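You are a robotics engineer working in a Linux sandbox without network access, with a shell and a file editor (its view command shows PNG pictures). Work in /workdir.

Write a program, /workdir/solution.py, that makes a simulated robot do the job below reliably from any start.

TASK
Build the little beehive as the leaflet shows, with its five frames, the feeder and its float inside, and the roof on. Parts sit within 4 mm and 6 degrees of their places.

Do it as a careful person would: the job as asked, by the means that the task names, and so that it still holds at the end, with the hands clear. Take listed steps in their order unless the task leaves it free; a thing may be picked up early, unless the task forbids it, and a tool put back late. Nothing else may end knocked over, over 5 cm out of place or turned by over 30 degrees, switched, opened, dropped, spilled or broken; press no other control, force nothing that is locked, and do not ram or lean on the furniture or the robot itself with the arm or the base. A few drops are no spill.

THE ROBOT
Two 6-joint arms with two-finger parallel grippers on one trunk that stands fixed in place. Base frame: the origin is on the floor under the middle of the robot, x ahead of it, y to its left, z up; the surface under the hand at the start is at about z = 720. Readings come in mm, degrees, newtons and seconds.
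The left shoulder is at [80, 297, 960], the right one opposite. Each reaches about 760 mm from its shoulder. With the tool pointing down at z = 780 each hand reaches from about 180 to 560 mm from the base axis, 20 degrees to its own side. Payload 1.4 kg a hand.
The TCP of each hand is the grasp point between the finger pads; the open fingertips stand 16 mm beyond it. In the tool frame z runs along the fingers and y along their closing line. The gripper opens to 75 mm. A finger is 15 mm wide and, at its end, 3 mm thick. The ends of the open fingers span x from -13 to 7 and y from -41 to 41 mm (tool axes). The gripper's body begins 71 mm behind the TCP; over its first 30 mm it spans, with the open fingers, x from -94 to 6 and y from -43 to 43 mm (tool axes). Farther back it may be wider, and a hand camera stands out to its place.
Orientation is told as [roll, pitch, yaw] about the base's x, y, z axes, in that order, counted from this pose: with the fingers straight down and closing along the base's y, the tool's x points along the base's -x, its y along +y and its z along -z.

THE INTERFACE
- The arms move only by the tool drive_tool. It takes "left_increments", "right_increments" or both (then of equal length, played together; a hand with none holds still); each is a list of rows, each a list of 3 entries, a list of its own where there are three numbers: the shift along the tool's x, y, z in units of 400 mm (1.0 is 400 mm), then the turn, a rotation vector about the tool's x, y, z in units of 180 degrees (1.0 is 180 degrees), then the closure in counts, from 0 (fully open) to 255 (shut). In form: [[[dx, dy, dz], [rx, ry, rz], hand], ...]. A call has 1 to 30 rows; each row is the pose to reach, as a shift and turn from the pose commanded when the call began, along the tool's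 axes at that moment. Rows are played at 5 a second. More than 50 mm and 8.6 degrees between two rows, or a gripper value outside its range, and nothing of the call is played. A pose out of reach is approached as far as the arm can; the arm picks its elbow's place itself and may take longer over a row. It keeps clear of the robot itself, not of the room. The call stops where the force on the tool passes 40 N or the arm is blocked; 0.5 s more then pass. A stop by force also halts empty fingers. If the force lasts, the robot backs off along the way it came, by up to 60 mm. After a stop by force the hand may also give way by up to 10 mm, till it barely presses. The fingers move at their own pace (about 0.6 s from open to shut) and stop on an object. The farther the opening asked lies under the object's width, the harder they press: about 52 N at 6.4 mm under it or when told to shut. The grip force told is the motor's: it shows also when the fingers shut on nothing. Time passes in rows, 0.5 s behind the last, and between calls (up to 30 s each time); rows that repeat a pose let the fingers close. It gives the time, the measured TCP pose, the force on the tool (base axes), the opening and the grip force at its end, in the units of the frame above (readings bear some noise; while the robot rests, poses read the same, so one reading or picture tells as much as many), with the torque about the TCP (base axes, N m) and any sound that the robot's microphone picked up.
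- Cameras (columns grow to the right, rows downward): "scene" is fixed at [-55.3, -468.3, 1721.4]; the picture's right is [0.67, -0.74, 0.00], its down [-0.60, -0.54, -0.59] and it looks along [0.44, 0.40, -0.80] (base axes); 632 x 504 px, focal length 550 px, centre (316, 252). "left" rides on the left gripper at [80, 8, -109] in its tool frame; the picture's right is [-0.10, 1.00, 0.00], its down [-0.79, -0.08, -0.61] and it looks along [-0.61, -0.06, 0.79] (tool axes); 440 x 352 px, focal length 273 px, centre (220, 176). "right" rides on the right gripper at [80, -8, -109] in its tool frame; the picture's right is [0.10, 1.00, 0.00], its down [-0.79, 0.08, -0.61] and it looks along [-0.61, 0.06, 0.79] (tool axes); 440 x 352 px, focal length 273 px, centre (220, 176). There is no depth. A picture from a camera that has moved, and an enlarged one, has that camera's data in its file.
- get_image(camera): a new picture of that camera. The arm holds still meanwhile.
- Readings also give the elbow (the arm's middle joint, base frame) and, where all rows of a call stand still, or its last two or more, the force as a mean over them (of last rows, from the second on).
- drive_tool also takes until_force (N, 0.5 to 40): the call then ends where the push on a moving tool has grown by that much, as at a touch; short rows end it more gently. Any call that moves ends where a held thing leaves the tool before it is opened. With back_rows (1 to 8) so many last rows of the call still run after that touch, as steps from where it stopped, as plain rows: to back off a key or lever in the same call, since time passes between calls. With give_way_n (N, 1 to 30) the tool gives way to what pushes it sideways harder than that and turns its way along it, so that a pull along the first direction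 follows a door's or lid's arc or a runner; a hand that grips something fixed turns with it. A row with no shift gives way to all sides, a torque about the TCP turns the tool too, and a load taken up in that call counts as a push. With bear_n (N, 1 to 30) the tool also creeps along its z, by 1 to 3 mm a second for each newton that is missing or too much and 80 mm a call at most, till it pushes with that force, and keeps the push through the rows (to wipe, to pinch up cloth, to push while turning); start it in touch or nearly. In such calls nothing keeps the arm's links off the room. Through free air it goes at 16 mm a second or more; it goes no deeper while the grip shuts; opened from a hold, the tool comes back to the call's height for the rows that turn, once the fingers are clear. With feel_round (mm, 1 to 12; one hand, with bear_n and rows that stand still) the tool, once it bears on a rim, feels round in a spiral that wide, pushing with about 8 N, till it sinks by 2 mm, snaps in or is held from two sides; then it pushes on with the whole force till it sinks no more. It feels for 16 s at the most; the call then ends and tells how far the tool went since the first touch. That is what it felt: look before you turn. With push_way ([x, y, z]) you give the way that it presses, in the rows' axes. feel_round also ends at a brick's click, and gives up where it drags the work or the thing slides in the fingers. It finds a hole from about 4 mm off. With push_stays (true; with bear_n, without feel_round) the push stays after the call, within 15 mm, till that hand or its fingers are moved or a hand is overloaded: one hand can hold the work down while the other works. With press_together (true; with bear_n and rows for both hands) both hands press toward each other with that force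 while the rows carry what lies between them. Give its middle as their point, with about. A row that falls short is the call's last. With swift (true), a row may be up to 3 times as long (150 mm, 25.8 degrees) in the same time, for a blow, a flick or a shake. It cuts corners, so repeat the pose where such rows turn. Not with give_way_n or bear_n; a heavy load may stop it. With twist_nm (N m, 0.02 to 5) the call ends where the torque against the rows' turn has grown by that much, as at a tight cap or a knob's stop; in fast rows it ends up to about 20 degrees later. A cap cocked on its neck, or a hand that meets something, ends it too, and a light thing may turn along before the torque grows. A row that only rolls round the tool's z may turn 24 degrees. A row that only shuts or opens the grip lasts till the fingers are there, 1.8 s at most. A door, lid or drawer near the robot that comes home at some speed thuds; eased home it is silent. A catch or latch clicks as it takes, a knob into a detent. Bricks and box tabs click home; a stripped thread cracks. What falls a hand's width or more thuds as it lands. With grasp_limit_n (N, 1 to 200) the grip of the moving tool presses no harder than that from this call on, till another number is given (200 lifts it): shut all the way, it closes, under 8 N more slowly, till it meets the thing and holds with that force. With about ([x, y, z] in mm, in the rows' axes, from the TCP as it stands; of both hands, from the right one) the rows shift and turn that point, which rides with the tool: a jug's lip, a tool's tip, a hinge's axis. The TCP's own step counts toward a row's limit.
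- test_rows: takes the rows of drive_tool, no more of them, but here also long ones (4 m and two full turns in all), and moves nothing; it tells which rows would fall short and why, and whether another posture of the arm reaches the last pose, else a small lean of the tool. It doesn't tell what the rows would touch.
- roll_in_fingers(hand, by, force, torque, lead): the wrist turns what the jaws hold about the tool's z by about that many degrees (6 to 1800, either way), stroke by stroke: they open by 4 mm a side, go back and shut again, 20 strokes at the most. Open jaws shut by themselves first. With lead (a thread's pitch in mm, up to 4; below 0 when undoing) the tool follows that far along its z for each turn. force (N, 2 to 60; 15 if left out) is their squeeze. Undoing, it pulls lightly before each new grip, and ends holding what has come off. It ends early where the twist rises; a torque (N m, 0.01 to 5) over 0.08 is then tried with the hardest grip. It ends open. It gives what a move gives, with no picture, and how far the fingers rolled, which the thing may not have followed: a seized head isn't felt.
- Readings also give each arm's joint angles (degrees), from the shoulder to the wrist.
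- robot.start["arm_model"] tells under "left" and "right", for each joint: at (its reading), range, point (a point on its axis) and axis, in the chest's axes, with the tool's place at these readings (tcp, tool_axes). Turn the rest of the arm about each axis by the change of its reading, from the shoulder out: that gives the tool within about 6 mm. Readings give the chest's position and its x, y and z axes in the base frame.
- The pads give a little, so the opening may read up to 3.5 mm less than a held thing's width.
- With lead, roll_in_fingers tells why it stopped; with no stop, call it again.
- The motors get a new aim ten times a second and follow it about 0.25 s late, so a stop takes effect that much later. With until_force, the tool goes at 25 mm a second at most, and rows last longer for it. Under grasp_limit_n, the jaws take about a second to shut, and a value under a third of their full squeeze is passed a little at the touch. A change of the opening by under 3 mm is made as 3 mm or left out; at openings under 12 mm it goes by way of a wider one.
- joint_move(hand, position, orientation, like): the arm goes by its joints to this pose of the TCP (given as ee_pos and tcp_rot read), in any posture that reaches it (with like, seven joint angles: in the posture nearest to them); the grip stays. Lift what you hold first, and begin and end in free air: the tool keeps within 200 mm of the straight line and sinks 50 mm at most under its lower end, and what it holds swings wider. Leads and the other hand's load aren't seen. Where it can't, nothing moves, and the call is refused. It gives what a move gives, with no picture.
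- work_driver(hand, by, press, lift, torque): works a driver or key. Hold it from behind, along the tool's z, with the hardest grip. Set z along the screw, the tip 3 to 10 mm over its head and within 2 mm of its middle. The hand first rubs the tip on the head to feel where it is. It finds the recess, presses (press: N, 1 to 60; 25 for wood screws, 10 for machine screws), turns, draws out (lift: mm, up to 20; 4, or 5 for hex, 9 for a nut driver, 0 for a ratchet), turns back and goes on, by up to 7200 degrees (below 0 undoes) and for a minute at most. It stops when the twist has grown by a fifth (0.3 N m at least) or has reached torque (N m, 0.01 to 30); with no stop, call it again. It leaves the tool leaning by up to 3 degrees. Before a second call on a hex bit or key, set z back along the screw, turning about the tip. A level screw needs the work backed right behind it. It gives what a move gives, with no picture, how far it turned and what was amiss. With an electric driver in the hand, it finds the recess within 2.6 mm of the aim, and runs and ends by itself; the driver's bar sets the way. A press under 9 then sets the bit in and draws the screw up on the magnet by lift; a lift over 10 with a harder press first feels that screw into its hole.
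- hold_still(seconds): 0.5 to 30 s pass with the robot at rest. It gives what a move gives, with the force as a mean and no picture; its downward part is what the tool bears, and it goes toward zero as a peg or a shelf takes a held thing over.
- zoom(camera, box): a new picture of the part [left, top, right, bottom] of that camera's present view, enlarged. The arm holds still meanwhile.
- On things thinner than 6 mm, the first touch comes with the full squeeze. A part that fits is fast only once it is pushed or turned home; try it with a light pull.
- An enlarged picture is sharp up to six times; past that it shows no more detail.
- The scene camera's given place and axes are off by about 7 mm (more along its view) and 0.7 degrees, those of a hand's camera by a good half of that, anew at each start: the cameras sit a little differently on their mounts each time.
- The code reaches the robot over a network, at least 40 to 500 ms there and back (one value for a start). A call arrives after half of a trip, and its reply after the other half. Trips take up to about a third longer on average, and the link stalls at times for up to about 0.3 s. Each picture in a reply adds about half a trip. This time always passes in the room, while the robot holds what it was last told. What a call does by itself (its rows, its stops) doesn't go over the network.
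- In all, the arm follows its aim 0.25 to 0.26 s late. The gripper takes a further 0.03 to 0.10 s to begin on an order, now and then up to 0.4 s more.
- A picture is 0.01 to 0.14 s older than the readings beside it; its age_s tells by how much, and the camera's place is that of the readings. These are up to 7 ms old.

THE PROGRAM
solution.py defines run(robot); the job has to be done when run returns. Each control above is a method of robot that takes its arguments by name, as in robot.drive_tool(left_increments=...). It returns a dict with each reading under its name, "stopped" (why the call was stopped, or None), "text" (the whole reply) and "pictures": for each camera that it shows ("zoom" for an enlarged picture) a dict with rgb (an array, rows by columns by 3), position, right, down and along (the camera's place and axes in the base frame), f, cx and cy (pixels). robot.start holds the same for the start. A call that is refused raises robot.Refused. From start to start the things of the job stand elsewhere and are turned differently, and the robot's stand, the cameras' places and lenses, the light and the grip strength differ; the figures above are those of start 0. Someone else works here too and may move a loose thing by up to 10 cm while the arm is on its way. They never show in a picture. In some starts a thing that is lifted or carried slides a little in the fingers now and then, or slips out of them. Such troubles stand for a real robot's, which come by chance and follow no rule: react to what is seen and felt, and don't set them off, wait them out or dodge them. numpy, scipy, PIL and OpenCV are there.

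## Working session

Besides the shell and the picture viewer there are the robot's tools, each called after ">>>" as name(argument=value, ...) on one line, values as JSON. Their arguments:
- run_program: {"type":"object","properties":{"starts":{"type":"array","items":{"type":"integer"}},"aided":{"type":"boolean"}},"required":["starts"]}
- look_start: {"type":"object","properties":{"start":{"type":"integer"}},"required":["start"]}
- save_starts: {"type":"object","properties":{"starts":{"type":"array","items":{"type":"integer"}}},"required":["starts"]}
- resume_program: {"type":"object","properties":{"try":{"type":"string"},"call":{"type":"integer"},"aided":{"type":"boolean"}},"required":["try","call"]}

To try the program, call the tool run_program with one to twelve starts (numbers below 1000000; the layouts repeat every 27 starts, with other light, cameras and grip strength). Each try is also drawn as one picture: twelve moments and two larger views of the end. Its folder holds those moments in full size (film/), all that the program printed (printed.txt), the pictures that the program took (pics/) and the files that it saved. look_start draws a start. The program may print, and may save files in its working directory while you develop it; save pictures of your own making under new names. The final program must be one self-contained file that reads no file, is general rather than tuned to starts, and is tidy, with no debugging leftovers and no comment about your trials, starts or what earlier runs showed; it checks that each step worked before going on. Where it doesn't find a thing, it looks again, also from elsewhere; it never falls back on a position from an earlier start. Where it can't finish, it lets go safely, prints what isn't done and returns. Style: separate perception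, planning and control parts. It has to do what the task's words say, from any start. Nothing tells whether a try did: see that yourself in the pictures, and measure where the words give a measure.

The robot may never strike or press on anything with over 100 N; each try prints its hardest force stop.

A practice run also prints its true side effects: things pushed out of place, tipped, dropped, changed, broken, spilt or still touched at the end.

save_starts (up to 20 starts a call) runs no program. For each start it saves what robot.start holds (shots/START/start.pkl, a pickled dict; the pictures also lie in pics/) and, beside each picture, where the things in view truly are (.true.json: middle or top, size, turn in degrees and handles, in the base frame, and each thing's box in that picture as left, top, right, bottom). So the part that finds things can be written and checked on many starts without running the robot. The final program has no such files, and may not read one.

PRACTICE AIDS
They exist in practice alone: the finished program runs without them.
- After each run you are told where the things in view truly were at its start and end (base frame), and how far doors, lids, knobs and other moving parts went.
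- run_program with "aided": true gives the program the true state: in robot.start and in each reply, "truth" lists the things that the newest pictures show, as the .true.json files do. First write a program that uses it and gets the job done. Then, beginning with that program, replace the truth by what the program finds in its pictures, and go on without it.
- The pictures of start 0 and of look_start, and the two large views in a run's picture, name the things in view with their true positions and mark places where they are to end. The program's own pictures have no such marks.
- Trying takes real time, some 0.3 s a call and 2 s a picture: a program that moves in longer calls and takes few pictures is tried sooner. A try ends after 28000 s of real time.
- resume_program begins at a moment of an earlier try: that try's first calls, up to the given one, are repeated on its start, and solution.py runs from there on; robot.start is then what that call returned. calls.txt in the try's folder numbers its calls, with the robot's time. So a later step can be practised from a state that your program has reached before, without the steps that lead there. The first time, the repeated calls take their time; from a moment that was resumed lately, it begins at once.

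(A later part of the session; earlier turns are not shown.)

View /workdir/v/a.png

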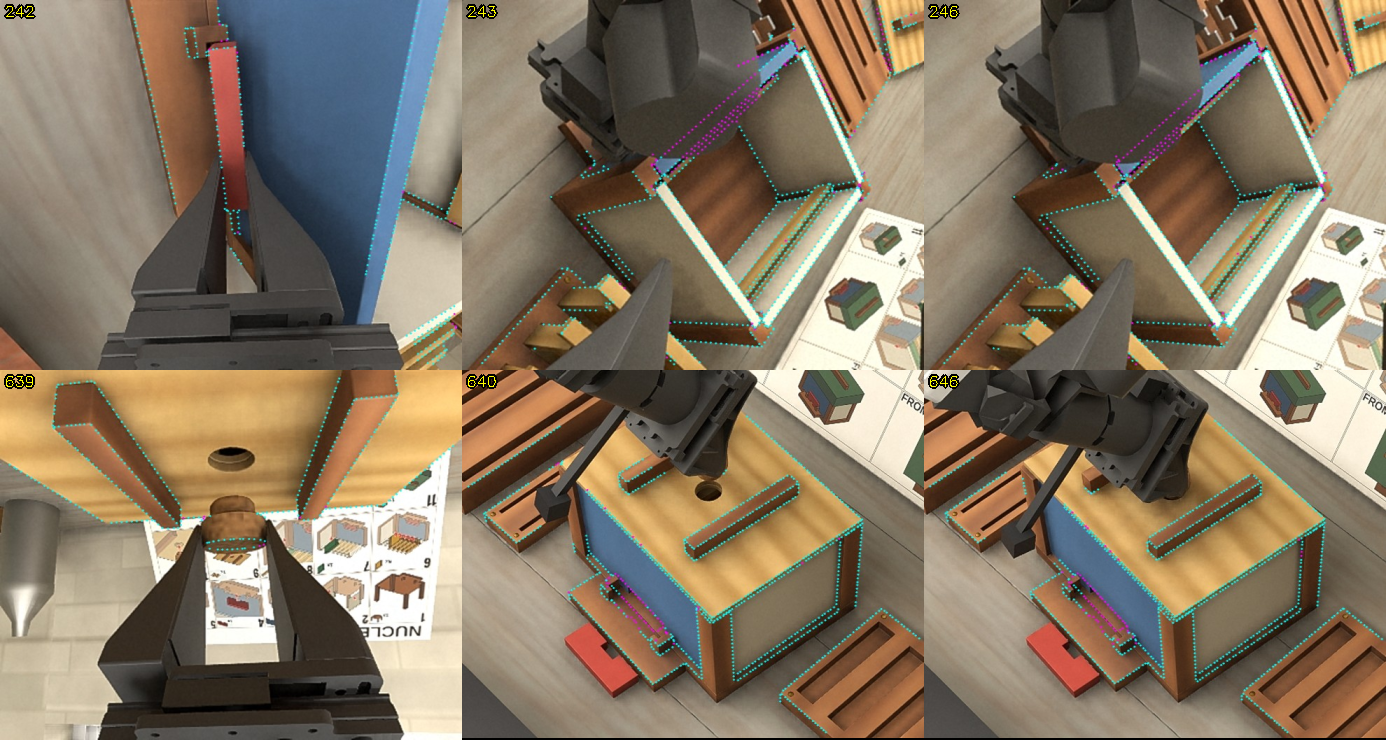

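```bash
cd /workdir; ls; wc -l src/*.py dev/*.py; cat solution.py
```

```text
bak
dev
pics
runs
shots
solution.py
src
start0
tools_montage.py
v
   154 src/m1_base.py
   192 src/m2_shapes.py
   237 src/m3_belief.py
   261 src/m4_track.py
   224 src/m5_search.py
   134 src/m6_plan.py
   136 src/m7_steps.py
   183 src/m8_site.py
   104 src/m9_hand.py
    98 src/ma_scout.py
   316 src/mb_build.py
    54 dev/ba.py
    21 dev/colstat.py
    14 dev/cst.py
    27 dev/dbg.py
     9 dev/fing.py
    28 dev/geo.py
     8 dev/k2.py
    47 dev/k3.py
    16 dev/kfit.py
    50 dev/kin0.py
   103 dev/lab.py
   143 dev/meas.py
     5 dev/ov.py
    39 dev/pgeo.py
    17 dev/raw.py
    45 dev/rec.py
    32 dev/replay.py
    14 dev/room.py
    12 dev/scan.py
    12 dev/sheet.py
     7 dev/show.py
     7 dev/sub.py
    13 dev/sum.py
    15 dev/t1.py
     6 dev/t10.py
    15 dev/t11.py
    25 dev/t2.py
    31 dev/t3.py
    11 dev/t4.py
    15 dev/t5.py
    29 dev/t6.py
    44 dev/t7.py
    14 dev/t8.py
    15 dev/t9.py
    26 dev/tl.py
     9 dev/top.py
    12 dev/track.py
  3029 total
import sys; sys.path.insert(0,'/workdir/dev')
from lab import *
def run(robot): main(robot)
```

```bash
cd /workdir; cat src/mb_build.py
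```

```text
from ma_scout import *

# ======================================================================================
# Control 3: the job
# ======================================================================================


class Moved(Trouble):
    """A thing isn't where it was when the plan was made."""


class Jammed(Trouble):
    """The load has caught on something."""


def arm_shapes(side, tools, opening):
    """What an arm takes up at these tool poses."""
    shapes = []
    for tool in tools:
        links = link_poses(shift(*SHOULDER[side]), joint_angles(side, tool))
        shapes += hand_shapes(tool, opening)[:1] + [(shape, links[k]) for k, shape in LINKS.items()]
    return shapes


def miss(thing, pose):
    """How far a thing's corners are from where they would be at this pose: sideways, and upward."""
    off = thing.corners - moved(pose, thing.shape.corners)
    return np.linalg.norm(off[:, :2], axis=1).max(), off[:, 2]


class Builder:
    def __init__(self, robot):
        self.belief = Belief(robot.start)
        self.eyes = Eyes(robot, self.belief)
        self.hands = {side: Hand(robot, self.belief, side) for side in SIDES}
        self.scout = Scout(self.belief, self.eyes, self.hands)
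        self.floor = self.belief.things["floor"]
        self.watcher = None
        self.placed = {}

    # ---- looking

    def look(self, hand, things, shaky=()):
        """Looks at some things with the working hand's camera and a second one; returns the fits."""
        around = np.concatenate([thing.corners for thing in things])
        return self.eyes.explain([self.eyes.take(hand.side), self.eyes.take(self.watcher or "scene", around)], shaky)

    def sight(self, hand, thing):
        """Makes sure that a thing which stands on the bench, or rides on one that does, is still where it was."""
        root, before = thing.line[-1], thing.pose
        if root.name not in RACKS:
            self.eyes.loosen(root, 0.25)
        family = self.belief.family(root)
        picture = self.eyes.take(hand.side)
        if self.eyes.explain([picture], [root] * (root.name not in RACKS)).denies(family) and root.name not in RACKS:
            self.belief.lose(root)
            if not self.eyes.find(picture, root):
                self.scout.locate([root])
                raise Moved(f"the {root.name} has been moved")
        if (np.array(gap(before, thing.pose)) > (15, 8)).any():
            raise Moved(f"the {root.name} has been moved")

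    def clear_for(self, side, way, target=None):
        """Gets the other hand out of a way, to watch the target if there is one."""
        other = other_side(side)
        keep_off = arm_shapes(side, way[::max(1, len(way) // 8)] + way[-1:], 40)
        self.watcher = None
        if target is None:
            self.scout.park(other)
        elif self.scout.watch(other, target, keep_off):
            self.watcher = other

    # ---- taking

    def reach(self, hand, thing, tool, opening):
        """Brings the open fingers around a thing; the tool's pose is given in the thing's axes."""
        hand.grip(opening)
        hand.travel(lifted(thing.pose @ tool, HOVER))
        self.sight(hand, thing)
        hand.move((lifted(thing.pose @ tool, 25), hand.SLOW))
        hand.learn(0.6)
        for _ in range(3):
            goal = thing.pose @ tool
            hand.move((lifted(goal, 7), hand.SLOW), (goal, hand.CREEP))
            hand.learn(0.5)
            self.eyes.look(hand.side)
            distance, angle = gap(hand.pose, thing.pose @ tool)
            log("reach", thing.name, tw(inv(thing.pose @ tool) @ hand.pose))
            if distance < 1.7 and angle < 1.5:
                return

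    def take(self, hand, thing, grips, grip):
        """Grips a thing and lifts it clear."""
        self.reach(hand, thing, grips.open[grip], grips.opening)
        hand.grip(0)
        if not -3.6 < hand.opening - grips.width < 2.5:
            hand.grip(grips.opening)
            hand.move((lifted(hand.pose, HOVER), hand.SLOW))
            raise Trouble(f"the fingers didn't shut on the {thing.name}")
        self.belief.attach(thing, hand.model)
        hand.load, hand.hold = thing, hand.opening
        pads = grips.held[grip] @ shift(0, 0, 10)
        skew = gap(grips.open[grip], grips.held[grip])[1]
        self.belief.loosen(thing, spread(np.array([0.7, 1.5, 0.7]) + skew / 8, np.array([1, 0.7, 1]) + skew / 4), pads)
        self.belief.observe(thing, hand.model, inv(grips.held[grip]), spread((np.inf, 0.3, np.inf), (0.4, np.inf, 0.3)), pads)
        hand.move((lifted(hand.pose, 10), hand.CREEP), (lifted(hand.pose, HOVER), hand.SLOW), jolt=0.1)
        self.eyes.look(hand.side)
        log("in hand", hand.opening, tw(inv(grips.held[grip]) @ inv(thing.local)))

    def let_go(self, hand, opening, parent):
        thing, hand.load = hand.load, None
        self.belief.attach(thing, parent)
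        hand.grip(opening)
        hand.move((hand.pose @ shift(0, 0, -10), hand.CREEP), (lifted(hand.pose @ shift(0, 0, -10), HOVER - 10), hand.SLOW), jolt=0.1)
        hand.learn(0.8)

    # ---- setting a part in

    def target(self, step, pose):
        """Where a pose of the plan (hive axes) truly lies, given how the guides of this step sit in the hive."""
        if not step.guides:
            return self.floor.pose @ pose
        plans = np.array([self.placed[name] for name in step.guides])
        actual = [inv(self.floor.pose) @ self.belief.things[name].pose @ inv(plan) for name, plan in zip(step.guides, plans)]
        if len(actual) == 1:
            return self.floor.pose @ actual[0] @ pose
        lugs = np.array([[pose[0, 3], plan[1, 3], pose[2, 3]] for plan in plans])
        back, front = (moved(T, lug) - lug for T, lug in zip(actual, lugs))
        skew = np.arctan2(front[0] - back[0], lugs[0, 1] - lugs[1, 1]) / DEG
        return self.floor.pose @ shift(*(back + front) * (0.5, 0, 0.5)) @ pose @ turn("z", skew)

    def align(self, hand, goal, tolerance):
        """Brings the load to a pose in free air, always coming from above so that the joints' friction acts alike."""
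        thing = hand.load
        for share in (0.6, 0.45, 0.35, 0.35):
            tool = goal() @ inv(thing.local)
            if not hand.lower(tool):
                raise Jammed(f"the {thing.name} has caught on something")
            hand.learn(share)
            self.look(hand, [thing, self.floor], [thing, self.floor])
            foot = thing.shape.corners[::2] if thing.shape.bounds[1, 2] > 100 else thing.shape.corners
            off = moved(thing.pose, foot) - moved(goal(), foot)
            log("align", tw(inv(goal()) @ thing.pose), "%.2f" % self.belief.doubt(thing, self.floor))
            if np.abs(off[:, :2] @ goal()[:2, :2]).max() < tolerance and np.abs(off[:, 2]).max() < 2:
                return

    def after_touch(self, hand):
        self.eyes.loosen(self.floor, 0.1)
        self.eyes.loosen(hand.load, 0.1)
        self.look(hand, [hand.load, self.floor], [self.floor, hand.load])

    def pass_rim(self, hand, entry, rim, tolerance):
        """Gets the load past a narrow opening: straight if it will go, else by feeling round."""
        thing = hand.load
        for _ in range(2):
            self.align(hand, lambda: lifted(entry(), rim + 3), tolerance)
            hand.move((lifted(entry(), max(rim - 7, 0)) @ inv(thing.local), hand.CREEP), jolt=0.1)
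            self.after_touch(hand)
            log("pushed", tw(inv(entry()) @ thing.pose))
            if miss(thing, entry())[1].max() < rim - 2.5:
                return
            hand.bear(5, feel=4)
            self.after_touch(hand)
            log("felt", tw(inv(entry()) @ thing.pose))
            if miss(thing, entry())[1].max() < rim - 2.5:
                return
        raise Jammed(f"the {thing.name} won't go in")

    def seat(self, hand, entry):
        """Sets the load down on its seat, pressing only if it doesn't get there by itself."""
        thing = hand.load
        if miss(thing, entry())[1].min() > 12:
            self.align(hand, lambda: lifted(entry(), 4), 1.4)
        hand.move((lifted(entry(), -1.5) @ inv(thing.local), hand.CREEP), jolt=0.1)
        for force in (5, 9, 14, 0):
            self.after_touch(hand)
            log("down", tw(inv(entry()) @ thing.pose))
            if miss(thing, entry())[1].mean() < 2:
                return
            if force:
                hand.bear(force, feel=3)
        raise Jammed(f"the {thing.name} won't go home")

    def hover(self, hand, pose):
        """Holds the load still above its entry and makes sure of where both are."""
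        thing = hand.load
        hand.move((pose @ inv(thing.local), hand.CREEP))
        hand.learn(0.6)
        self.eyes.loosen(thing, 0.25)
        self.eyes.loosen(self.floor, 0.25)
        self.look(hand, [thing, self.floor], [thing, self.floor])

    def set_in(self, hand, step, spin):
        thing = hand.load

        def entry():
            return self.target(step, step.entry) @ spin

        hand.travel(entry() @ shift(0, 0, step.stroke) @ inv(thing.local))
        for attempt in range(3):
            self.hover(hand, entry() @ shift(0, 0, step.stroke - 4))
            try:
                for rim, tolerance in step.rims:
                    self.pass_rim(hand, entry, rim, tolerance)
                if step.entry is step.place:
                    self.seat(hand, entry)
                elif not step.rims:
                    self.align(hand, entry, 1.0)
                return self.let_go(hand, step.grips.width + (4 if "runner" in step.name or "block" in step.name else 9), self.floor)
            except Jammed as trouble:
                print(trouble)
                hand.move((lifted(hand.pose, step.stroke - miss(thing, entry())[1].mean()), hand.SLOW), jolt=0.1)
        raise Trouble(f"the {thing.name} won't go in")

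    def right_block(self, hand):
        """Pushes the top of the leaning block toward the wall with the shut fingertips, so that it drops home."""
        tips = inv(self.floor.pose) @ hand.pose @ shift(0, 0, 16)

        def at(y, z):
            return self.floor.pose @ shift(-tips[0, 3], y - tips[1, 3], z - tips[2, 3]) @ tips @ shift(0, 0, -16)

        hand.grip(0)
        hand.move((at(-116, 60), hand.SLOW), (at(-113, 42), hand.SLOW), (at(-99, 42), hand.CREEP), (at(-108, 44), hand.CREEP),
                  (at(-112, 85), hand.SLOW), jolt=0.1)

    def check_place(self, hand, step, spin):
        thing = self.belief.things[step.name]
        parent = self.belief.things[step.guides[0]] if len(step.guides) == 1 else self.floor
        self.belief.seat(thing, parent, inv(parent.pose) @ self.target(step, step.place) @ spin, spread(*PLAY[KIND[step.name]]))
        self.eyes.loosen(self.floor, 0.1)
        fits = self.look(hand, [thing, self.floor], [self.floor])
        log("placed", tw(inv(self.floor.pose @ step.place @ spin) @ thing.pose), '%.2f/%d'%fits.seen([thing]))
        self.placed[step.name] = step.place @ spin

    def install(self, step):
        thing = self.belief.things[step.name]
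        plan = plan_transfer(self.belief, thing, step.grips, self.floor.pose @ step.entry @ step.spins, step.stroke)
        if plan is None:
            raise Trouble(f"no way to bring the {step.name} to its place")
        hand, spin = self.hands[plan.side], step.spins[plan.target]
        for name in self.placed:
            self.belief.loosen(self.belief.things[name], 0.4 * spread(*PLAY[KIND[name]]))
        log("plan", step.name, plan.side, plan.grip)
        self.clear_for(plan.side, plan.way, moved(self.floor.pose, (0, 0, POST_TOP + 20)))
        self.take(hand, thing, step.grips, plan.grip)
        self.set_in(hand, step, spin)
        if step.name == "entrance block":
            self.right_block(hand)
        self.check_place(hand, step, spin)

    # ---- making room

    def set_aside(self, step, path):
        thing, grips = self.belief.things[step.name], ROUGH_GRIPS[step.name]
        spots = spots_aside(self.belief, step, path)[:300]
        plan = plan_transfer(self.belief, thing, grips, spots, HOVER)
        if plan is None:
            raise Trouble(f"no way to set the {step.name} aside")
        hand, spot = self.hands[plan.side], spots[plan.target]
        self.clear_for(plan.side, plan.way)
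        self.take(hand, thing, grips, plan.grip)
        hand.travel(lifted(spot, HOVER) @ inv(thing.local))
        self.eyes.look(hand.side, shaky=[thing])
        hand.move((lifted(spot, 6) @ inv(thing.local), hand.SLOW), (lifted(spot, -1.5) @ inv(thing.local), hand.CREEP), jolt=0.1)
        self.let_go(hand, grips.opening, None)
        self.stand(thing, thing.pose, 0.4)
        self.sight(hand, thing)

    def stand(self, thing, pose, doubt):
        """The thing stands on the bench at about this pose."""
        self.belief.put(thing, None, on_table(*pose[:2, 3], yaw_of(pose)), doubt * self.eyes.NUDGE + spread((0, 0, 0.1), (0.03, 0.03, 0)))

    def slide(self, path):
        """Slides the hive along a path, with a new grip wherever the arm's reach ends."""
        while len(path) > 1:
            plan = plan_slide(self.belief, path)
            if plan is None:
                raise Trouble("no way to slide the hive")
            side, handle, grips, grasp, reach = plan
            hand = self.hands[side]
            self.clear_for(side, list(path @ grasp))
            self.reach(hand, handle, inv(handle.pose) @ self.floor.pose @ grasp, grips.opening)
            hand.grip(0)
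            grasp = inv(self.floor.pose) @ hand.pose
            hand.move(*((T @ grasp, (8, 2.5)) for T in path[1:reach]), jolt=0.1)
            self.stand(self.floor, hand.pose @ inv(grasp), 0.6)
            hand.grip(grips.opening)
            hand.move((lifted(hand.pose, HOVER), hand.SLOW), jolt=0.1)
            self.sight(hand, self.floor)
            log("slid", tw(inv(path[reach - 1]) @ self.floor.pose))
            path = path[reach - 1:]

    def is_easy(self, step):
        plan = plan_transfer(self.belief, self.belief.things[step.name], step.grips, self.floor.pose @ step.entry @ step.spins, step.stroke)
        return plan is not None and self.belief.arms[plan.side].slack(np.array(plan.way[-2:])).min() > 6

    def prepare(self, steps):
        """Moves the hive and small parts as needed for the first of these steps and those after it."""
        if steps[0].name in (STEPS[0].name, "crown board") or not self.is_easy(steps[0]):
            path, aside = Sites(self.belief).choose(steps)
            log("site", len(path), path[-1][:2, 3], yaw_of(path[-1]), [a.name for a in aside])
            for step in steps:
                if self.belief.things[step.name] in aside:
                    self.set_aside(step, path)
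            self.slide(path)
            if steps[0].name in ROUGH_GRIPS and not self.is_easy(steps[0]):
                self.set_aside(steps[0], self.floor.pose[None])

    def do(self, k):
        for attempt in range(4):
            try:
                self.prepare(STEPS[k:])
                return self.install(STEPS[k])
            except Moved as trouble:
                print(trouble)
        raise Trouble("gave up")
```

```bash
cd /workdir; cat src/m1_base.py src/m2_shapes.py
```

```text
"""Builds the little beehive with two arms.

Parts of this file, in order: geometry, the kit's shapes, perception (belief, tracking, search),
planning, control, and the job itself. Units are mm, degrees (radians in twists) and seconds.
"""
import functools
import itertools

import cv2
import numpy as np
from scipy import linalg, sparse
from scipy.sparse import csgraph

# ======================================================================================
# Geometry: poses are 4x4 matrices, twists are (shift, rotation vector)
# ======================================================================================

TABLE = 720.0
SIDES = ("left", "right")
DEG = np.pi / 180


def step(twist):
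    T = np.eye(4)
    T[:3, :3] = cv2.Rodrigues(np.array(twist[3:], float))[0]
    T[:3, 3] = twist[:3]
    return T


def twist_of(T):
    R = T[:3, :3]
    axis = np.array([R[2, 1] - R[1, 2], R[0, 2] - R[2, 0], R[1, 0] - R[0, 1]]) / 2
    if np.trace(R) < 2.999:
        axis = cv2.Rodrigues(np.ascontiguousarray(R))[0].ravel()
    return np.r_[T[:3, 3], axis]


def shift(x=0.0, y=0.0, z=0.0):
    T = np.eye(4)
    T[:3, 3] = x, y, z
    return T


def turn(axis, degrees):
    """Turn about the axis 'x', 'y' or 'z'; an array of angles gives an array of poses."""
    i, j = {"x": (1, 2), "y": (2, 0), "z": (0, 1)}[axis]
    angle = np.asarray(degrees, float) * DEG
    T = np.tile(np.eye(4), angle.shape + (1, 1))
    T[..., i, i] = T[..., j, j] = np.cos(angle)
    T[..., j, i] = np.sin(angle)
    T[..., i, j] = -np.sin(angle)
    return T


def inv(T):
    out = np.eye(4)
    out[:3, :3] = T[:3, :3].T
    out[:3, 3] = -T[:3, 3] @ T[:3, :3]
    return out


def moved(T, points):
    return np.asarray(points, float) @ T[:3, :3].T + T[:3, 3]


def adjoint(T):
    """Takes a twist in the axes of T to one in the base frame."""
    R, (x, y, z) = T[:3, :3], T[:3, 3]
    A = np.zeros((6, 6))
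    A[:3, :3] = A[3:, 3:] = R
    A[:3, 3:] = np.array([[0, -z, y], [z, 0, -x], [-y, x, 0]]) @ R
    return A


def gap(A, B):
    """Distance (mm) and angle (degrees) between two poses."""
    twist = twist_of(inv(A) @ B)
    return np.linalg.norm(twist[:3]), np.linalg.norm(twist[3:]) / DEG


def between(A, B, mm, degrees):
    """Poses on the straight way from A (left out) to B, in steps of at most this size."""
    distance, angle = gap(A, B)
    count = max(1, int(np.ceil(max(distance / mm, angle / degrees))))
    twist = twist_of(inv(A) @ B)
    return [A @ step(twist * k / count) for k in range(1, count + 1)]


def yaw_of(T):
    return np.arctan2(T[1, 0], T[0, 0]) / DEG


def on_table(x, y, yaw=0.0):
    """A pose on the table; arrays give an array of poses."""
    T = turn("z", yaw)
    T[..., 0, 3], T[..., 1, 3], T[..., 2, 3] = x, y, TABLE
    return T


def lifted(T, height):
    return shift(0, 0, height) @ T


DOWN = turn("y", 180)


def pose_from_reading(position, rpy):
    return shift(*position) @ turn("z", rpy[2]) @ turn("y", rpy[1]) @ turn("x", rpy[0]) @ DOWN


# The arm: each joint as (offset from the one before, axis); the fingers lie beside the roll axis.
UPPER_ARM, FOREARM, ELBOW_OFFSET, WRIST, HAND, HAND_OFFSET = 264.0, 245.0, 60.0, 73.9, 166.5, 44.0
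JOINTS = (((0, 0, 0), "z"), ((20, 0, 0), "y"), ((0, 0, UPPER_ARM), "y"),
          ((-ELBOW_OFFSET, 0, FOREARM), "y"), ((0, 0, WRIST), "x"), ((0, 0, 0), "z"))
SHOULDER = {"left": np.array([60.0, 300.0, 960.0]), "right": np.array([60.0, -300.0, 960.0])}
JOINT_LOW = np.array([-110.0, -88.0, 26.0, -88.0, -88.0, -118.0])
JOINT_HIGH = np.array([110.0, 118.0, 175.0, 88.0, 88.0, 118.0])


def link_poses(base, angles):
    """The poses of the six links and, last, of the tool."""
    poses = [base]
    for (offset, axis), angle in zip(JOINTS, angles):
        poses.append(poses[-1] @ shift(*offset) @ turn(axis, angle))
    return poses[1:] + [poses[-1] @ shift(HAND_OFFSET, 0, HAND)]


def tool_at(side, angles):
    return link_poses(shift(*SHOULDER[side]), angles)[-1]


def joint_angles(side, tool):
    """Joint angles for one tool pose or many; the arm is stretched toward what is out of reach."""
    across, fingers, position = (np.moveaxis(tool[..., :3, k], -1, 0) for k in (0, 2, 3))
    x, y, z = (position[k] - HAND * fingers[k] - HAND_OFFSET * across[k] - SHOULDER[side][k] for k in range(3))
    pan = np.arctan2(y, x)
    cos, sin = np.cos(pan), np.sin(pan)
    swing = np.arcsin(np.clip(sin * fingers[0] - cos * fingers[1], -1, 1))
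    pitch = np.arctan2(cos * fingers[0] + sin * fingers[1], fingers[2]) % (2 * np.pi)
    out = np.hypot(x, y) - JOINTS[1][0][0] - WRIST * np.sin(pitch)
    up = z - WRIST * np.cos(pitch)
    lower = np.hypot(FOREARM, ELBOW_OFFSET)
    bend = np.arccos(np.clip((out ** 2 + up ** 2 - UPPER_ARM ** 2 - lower ** 2) / (2 * UPPER_ARM * lower), -1, 1))
    lift = np.arctan2(out, up) - np.arctan2(lower * np.sin(bend), UPPER_ARM + lower * np.cos(bend))
    elbow = bend + np.arctan2(ELBOW_OFFSET, FOREARM)
    radial, sideways = cos * across[0] + sin * across[1], cos * across[1] - sin * across[0]
    roll = np.arctan2(np.cos(swing) * sideways + np.sin(swing) * (np.sin(pitch) * radial + np.cos(pitch) * across[2]),
                      np.cos(pitch) * radial - np.sin(pitch) * across[2])
    return np.stack([pan, lift, elbow, pitch - lift - elbow, swing, roll], -1) / DEG


def slack(angles):
    """How many degrees the tightest joint has left; the elbow's last ones count half, as they add little reach."""
    return np.minimum((angles - JOINT_LOW) * [1, 1, 0.5, 1, 1, 1], JOINT_HIGH - angles).min(-1)
from m1_base import *

# ======================================================================================
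# Shapes of the kit and of the robot: unions of boxes. A part's origin is the middle of its
# foot, x runs along it, z is up. The hive's front is its -y side.
# ======================================================================================

# Colour of a top and of a side face as (red - green, blue - green, brightness), all logarithmic
# and counted from the table's colour, and the spread of the first two.
MATERIALS = {
    "table": ((0, 0, 0), (0, 0, -0.5), 0.045),
    "white": ((-0.04, 0.03, 0.33), (0, -0.02, -0.22), 0.05),
    "blue": ((-0.35, 0.34, -0.19), (-0.28, 0.30, -0.67), 0.08),
    "wood": ((0.31, -0.23, -0.35), (0.34, -0.28, -0.72), 0.06),
    "pine": ((0.15, -0.35, 0.07), (0.19, -0.39, -0.54), 0.065),
    "cork": ((0.21, -0.31, 0.0), (0.24, -0.35, -0.55), 0.065),
    "comb": ((0.33, -0.84, -1.0), (0.33, -0.84, -1.3), 0.16),
    "green": ((-0.52, -0.30, -0.26), (-0.49, -0.38, -1.04), 0.11),
    "felt": ((-0.26, -0.11, -0.41), (-0.25, -0.11, -0.56), 0.055),
    "red": ((0.74, -0.05, -0.25), (0.75, -0.09, -0.65), 0.11),
    "steel": ((-0.05, 0.08, 0.1), (0.10, -0.07, -0.7), 0.13),
    "robot": ((-0.05, 0.09, -0.8), (-0.05, 0.09, -1.1), 0.07),
}
MATERIAL = {name: k for k, name in enumerate(MATERIALS)}
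COLOUR = np.array([m[:2] for m in MATERIALS.values()], np.float32)
COLOUR_SPREAD = np.array([m[2] for m in MATERIALS.values()], np.float32)
SAMPLE_STEP = 1.5


class Shape:
    """Boxes, and samples of the edges that a camera can see on them."""

    def __init__(self, boxes, lines=None):
        corners = np.array([b[:3] for b in boxes], float)
        self.low, self.high = corners.min(2), corners.max(2)
        self.material = np.array([MATERIAL[b[3]] for b in boxes])
        self.bounds = np.array([self.low.min(0), self.high.max(0)])
        self.middle = self.bounds.mean(0)
        self.corners = np.array(list(itertools.product(*self.bounds.T)))
        runs = list(self._box_edges()) if lines is None else [self._line(*line) for line in lines]
        runs = [run for run in runs if len(run[0])]
        self.points = np.concatenate([run[0] for run in runs] + [np.zeros((0, 3))])
        self.along = np.concatenate([np.tile(run[1], (len(run[0]), 1)) for run in runs] + [np.zeros((0, 3))])
        self.edge = np.repeat(np.arange(len(runs)), [len(run[0]) for run in runs]).astype(int)

    @staticmethod
    def _line(a, b):
        a, b = np.array(a, float), np.array(b, float)
        length = np.linalg.norm(b - a)
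        count = max(1, round(length / SAMPLE_STEP))
        return a + np.outer((np.arange(count) + 0.5) / count, b - a), (b - a) / length

    def _box_edges(self):
        """The stretches of the boxes' edges where the surface of the union bends."""
        for low, high in zip(self.low, self.high):
            for axis, su, sv in itertools.product(range(3), (-1, 1), (-1, 1)):
                u, v = np.eye(3)[(axis + 1) % 3] * su, np.eye(3)[(axis + 2) % 3] * sv
                start = np.where(u + v > 0, high, low)
                points, along = self._line(start, np.where(np.arange(3) == axis, high, start))
                beside, other, across = (self.distance(points + 0.05 * d) <= 0 for d in (u - v, v - u, u + v))
                convex, concave = ~(beside | other | across), across & (beside != other)
                rounding = 0.15 * (u + v) * convex[:, None]
                yield (points - rounding)[convex | concave], along

    def distance(self, points):
        """Distance of points from the shape, below zero inside."""
        out = np.maximum(self.low - points[:, None], points[:, None] - self.high)
        return (np.linalg.norm(np.maximum(out, 0), axis=2) + np.minimum(out.max(2), 0)).min(1)


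def block(half_x, half_y, z, material):
    return [((-half_x, half_x), (-half_y, half_y), z, material)]


def mirrored(boxes, axes):
    for axis in axes:
        k = "xy".index(axis)
        boxes = boxes + [b[:k] + ((-b[k][0], -b[k][1]),) + b[k + 1:] for b in boxes]
    return boxes


def ring(radius, z, sides=24):
    rim = moved_ring(radius, z, sides)
    return list(zip(rim, np.roll(rim, 1, axis=0)))


def moved_ring(radius, z, sides):
    return turn("z", np.arange(sides) * 360 / sides)[:, :3] @ [radius, 0, z, 1]


def disc(radius, z, material):
    return [b for a in np.arange(9, 90, 12) * DEG for b in block(radius * np.cos(a), radius * np.sin(a), z, material)]


FLOOR_TOP, POST_TOP, WALL_HEIGHT = 14.7, 129.7, 115.0
END_WALL_X, LONG_WALL_Y, SLOT_Y = 106.3, 76.3, 12.05
LEDGE_TOP, SLOT_BOTTOM, NOTCH_BOTTOM, LUG_BOTTOM = 87.9, 78.2, 20.0, 85.5


def floor_boxes():
    z = (FLOOR_TOP, POST_TOP)
    post = [((101.3, 117), (71.3, 87), z, "wood"), ((95.4, 101.3), (81.7, 87), z, "wood"),
            ((111.7, 117), (65.4, 71.3), z, "wood"), ((95.4, 100.7), (65.4, 70.7), z, "wood")]
    holder = [((40.6, 47.9), (-101, -83.5), (FLOOR_TOP, 30.3), "wood"),
              ((34.3, 40.6), (-101, -95.9), (FLOOR_TOP, 30.3), "wood")]
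    landing = [((-70, 70), (-125.2, -87), (0, FLOOR_TOP), "wood")]
    return block(117, 87, (0, FLOOR_TOP), "wood") + landing + mirrored(post, "xy") + mirrored(holder, "x")


def long_wall_boxes(material):
    z = (67.9, LEDGE_TOP)
    ledge = [((-92.5, 92.5), (-9.9, -5), z, "pine"), ((-92.5, 92.5), (-18, -14.2), z, "pine"),
             ((-90.7, 90.7), (-14.2, -9.9), (z[0], SLOT_BOTTOM), "pine")]
    return block(99, 5, (0, WALL_HEIGHT), material) + ledge + mirrored([((90.7, 92.5), (-14.2, -9.9), z, "pine")], "x")


def runner_boxes():
    teeth = [((max(-90, x - 7.2), min(90, x + 7.2)), (-1.9, 1.9), (NOTCH_BOTTOM, 30), "steel") for x in range(-90, 91, 30)]
    return block(90, 1.9, (0, NOTCH_BOTTOM), "steel") + teeth


SHAPES = {
    "floor": Shape(floor_boxes()),
    "end wall": Shape(block(69, 5, (0, WALL_HEIGHT), "white")),
    "back wall": Shape(long_wall_boxes("white")),
    "front wall": Shape(long_wall_boxes("blue")),
    "entrance block": Shape(block(40, 6, (8.6, 30), "red") + mirrored([((10.2, 40), (-6, 6), (0, 8.6), "red")], "x")),
    "runner": Shape(runner_boxes()),
    "frame": Shape(block(69, 7, (LUG_BOTTOM, 93), "pine") + block(49, 1.5, (6, LUG_BOTTOM), "comb") + block(49, 7, (-0.5, 6), "pine")
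                   + mirrored([((49, 55), (-10, 10), (-0.5, 84.6), "pine")], "x")),
    "feeder": Shape(block(52, 8, (0, 4), "green") + mirrored([((-54.3, 54.3), (8, 11), (0, 92.8), "green")], "y")
                    + mirrored([((52, 54.3), (-8, 8), (0, 92.8), "green"), ((54.3, 69), (-7, 7), (LUG_BOTTOM, 92.8), "green")], "x")),
    "float": Shape(block(48, 6, (0, 12), "pine")),
    "crown board": Shape(block(116, 86, (5.2, 11.2), "pine") + mirrored([((43.2, 56.8), (-60, 60), (11.2, 28), "wood")], "x")),
    "cork": Shape(disc(17, (11, 24), "cork") + disc(12, (0, 11), "cork"), ring(16.8, 23.9) + ring(16.8, 11.3)),
    "roof": Shape(block(127, 97, (0, 48.5), "felt") + block(90, 9, (48.5, 68), "wood")),
    "wall rack": Shape([((-113, 113), (-13.7, 141.3), (0, 35.5), "wood")]),
    "runner rack": Shape([((-104, 104), (-10.5, 44), (0, 17.5), "wood")]),
    "frame rack": Shape([((-69, 69), (-220.4, 18.7), (0, 17.3), "wood")]),
}

# How far a part strays in its seat (standard deviations: mm along, and degrees about, its axes).
PLAY = {
    "end wall": ((1.2, 0.3, 0.1), (0.25, 0.1, 0.2)), "back wall": ((1.2, 0.3, 0.1), (0.25, 0.1, 0.2)),
    "front wall": ((1.2, 0.3, 0.1), (0.25, 0.1, 0.2)), "entrance block": ((0.5, 0.9, 0.1), (0.5, 0.1, 0.8)),
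    "runner": ((0.4, 0.15, 0.15), (0.7, 0.1, 0.1)), "frame": ((1.4, 0.6, 0.2), (0.4, 0.1, 0.5)),
    "feeder": ((1.4, 0.6, 0.2), (0.4, 0.1, 0.5)), "float": ((2.5, 1.2, 1), (0.5, 0.5, 1)),
    "crown board": ((1, 1, 0.2), (0.1, 0.1, 0.5)), "cork": ((0.7, 0.7, 0.5), (0.5, 0.5, 0.5)), "roof": ((2, 2, 0.5), (0.2, 0.2, 1)),
}

# What stands in each rack: name, kind and the place of its slot.
RACKS = {
    "wall rack": [("back wall", "back wall", 0), ("front wall", "front wall", 53.1),
                  ("end wall 1", "end wall", 90.3), ("end wall 2", "end wall", 127.4)],
    "runner rack": [("runner 1", "runner", 0), ("runner 2", "runner", 33)],
    "frame rack": [(f"frame {k + 1}", "frame", -40.05 * k) for k in range(5)] + [("feeder", "feeder", -200.25)],
}
RACK_SEAT = 8.0
# Counted from the runner rack: the bench's front edge, and the space that is left to the leaflet and the props.
BENCH_FRONT = -250.0
BACKDROP = Shape([((125 + 0.45 * z, 600), (-560, 60), (z, z + 50), "table") for z in range(0, 300, 50)]
                 + [((230, 600), (-900, -560), (0, 300), "table")], [])
SMALL = ("entrance block", "float", "cork")
LOOSE = ("floor", "roof", "crown board") + SMALL
KIND = {name: kind for slots in RACKS.values() for name, kind, _ in slots} | {name: name for name in LOOSE}


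def finger_thickness(height):
    return 3.2 + 0.21 * height if height < 28 else min(30.0, 9.1 + 0.5 * (height - 28))


def finger_shape(sign):
    """A finger in tool axes, counted from its pad: a stack of boxes, with its straight edges as lines."""
    heights = (0, 2, 4, 7, 10, 14, 18, 23, 28, 35, 43, 52, 61, 75, 87)
    boxes = [((-6.5 - 0.95 * (a + b) / 2 if b <= 61 else -94, 6.5), (0, sign * finger_thickness((a + b) / 2)),
              (16 - b, 16 - a), "robot") for a, b in zip(heights, heights[1:])]
    return Shape(boxes, [])


FINGERS = {sign: finger_shape(sign) for sign in (-1, 1)}
PALM = Shape([((-94, 9), (-44, 44), (-105, -62), "robot"), ((-80, -8), (-36, 36), (-200, -105), "robot"),
              ((-150, -80), (-36, 36), (-200, -130), "robot"), ((-14, 72), (-10, 10), (-136, -116), "robot"),
              ((68, 102), (-24, 24), (-138, -103), "robot")], [])
LINKS = {1: Shape([((-40, 40), (-45, 45), (-45, UPPER_ARM + 40), "robot")], []),
         2: Shape([((-100, 35), (-45, 45), (-40, 60), "robot"), ((-92, -28), (-36, 36), (60, FOREARM + 35), "robot")], []),
         3: Shape([((-45, 45), (-45, 45), (-35, WRIST + 35), "robot")], [])}
TRUNK = Shape([((-80, 161), (-428, 428), (796, 860), "robot"), ((-72, -18), (-27, 27), (860, 1500), "robot")]
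              + mirrored([((10, 110), (250, 350), (860, 1000), "robot")], "y"), [])


def hand_shapes(tool, opening):
    return [(PALM, tool)] + [(FINGERS[sign], tool @ shift(0, sign * opening / 2, 0)) for sign in (-1, 1)]
```

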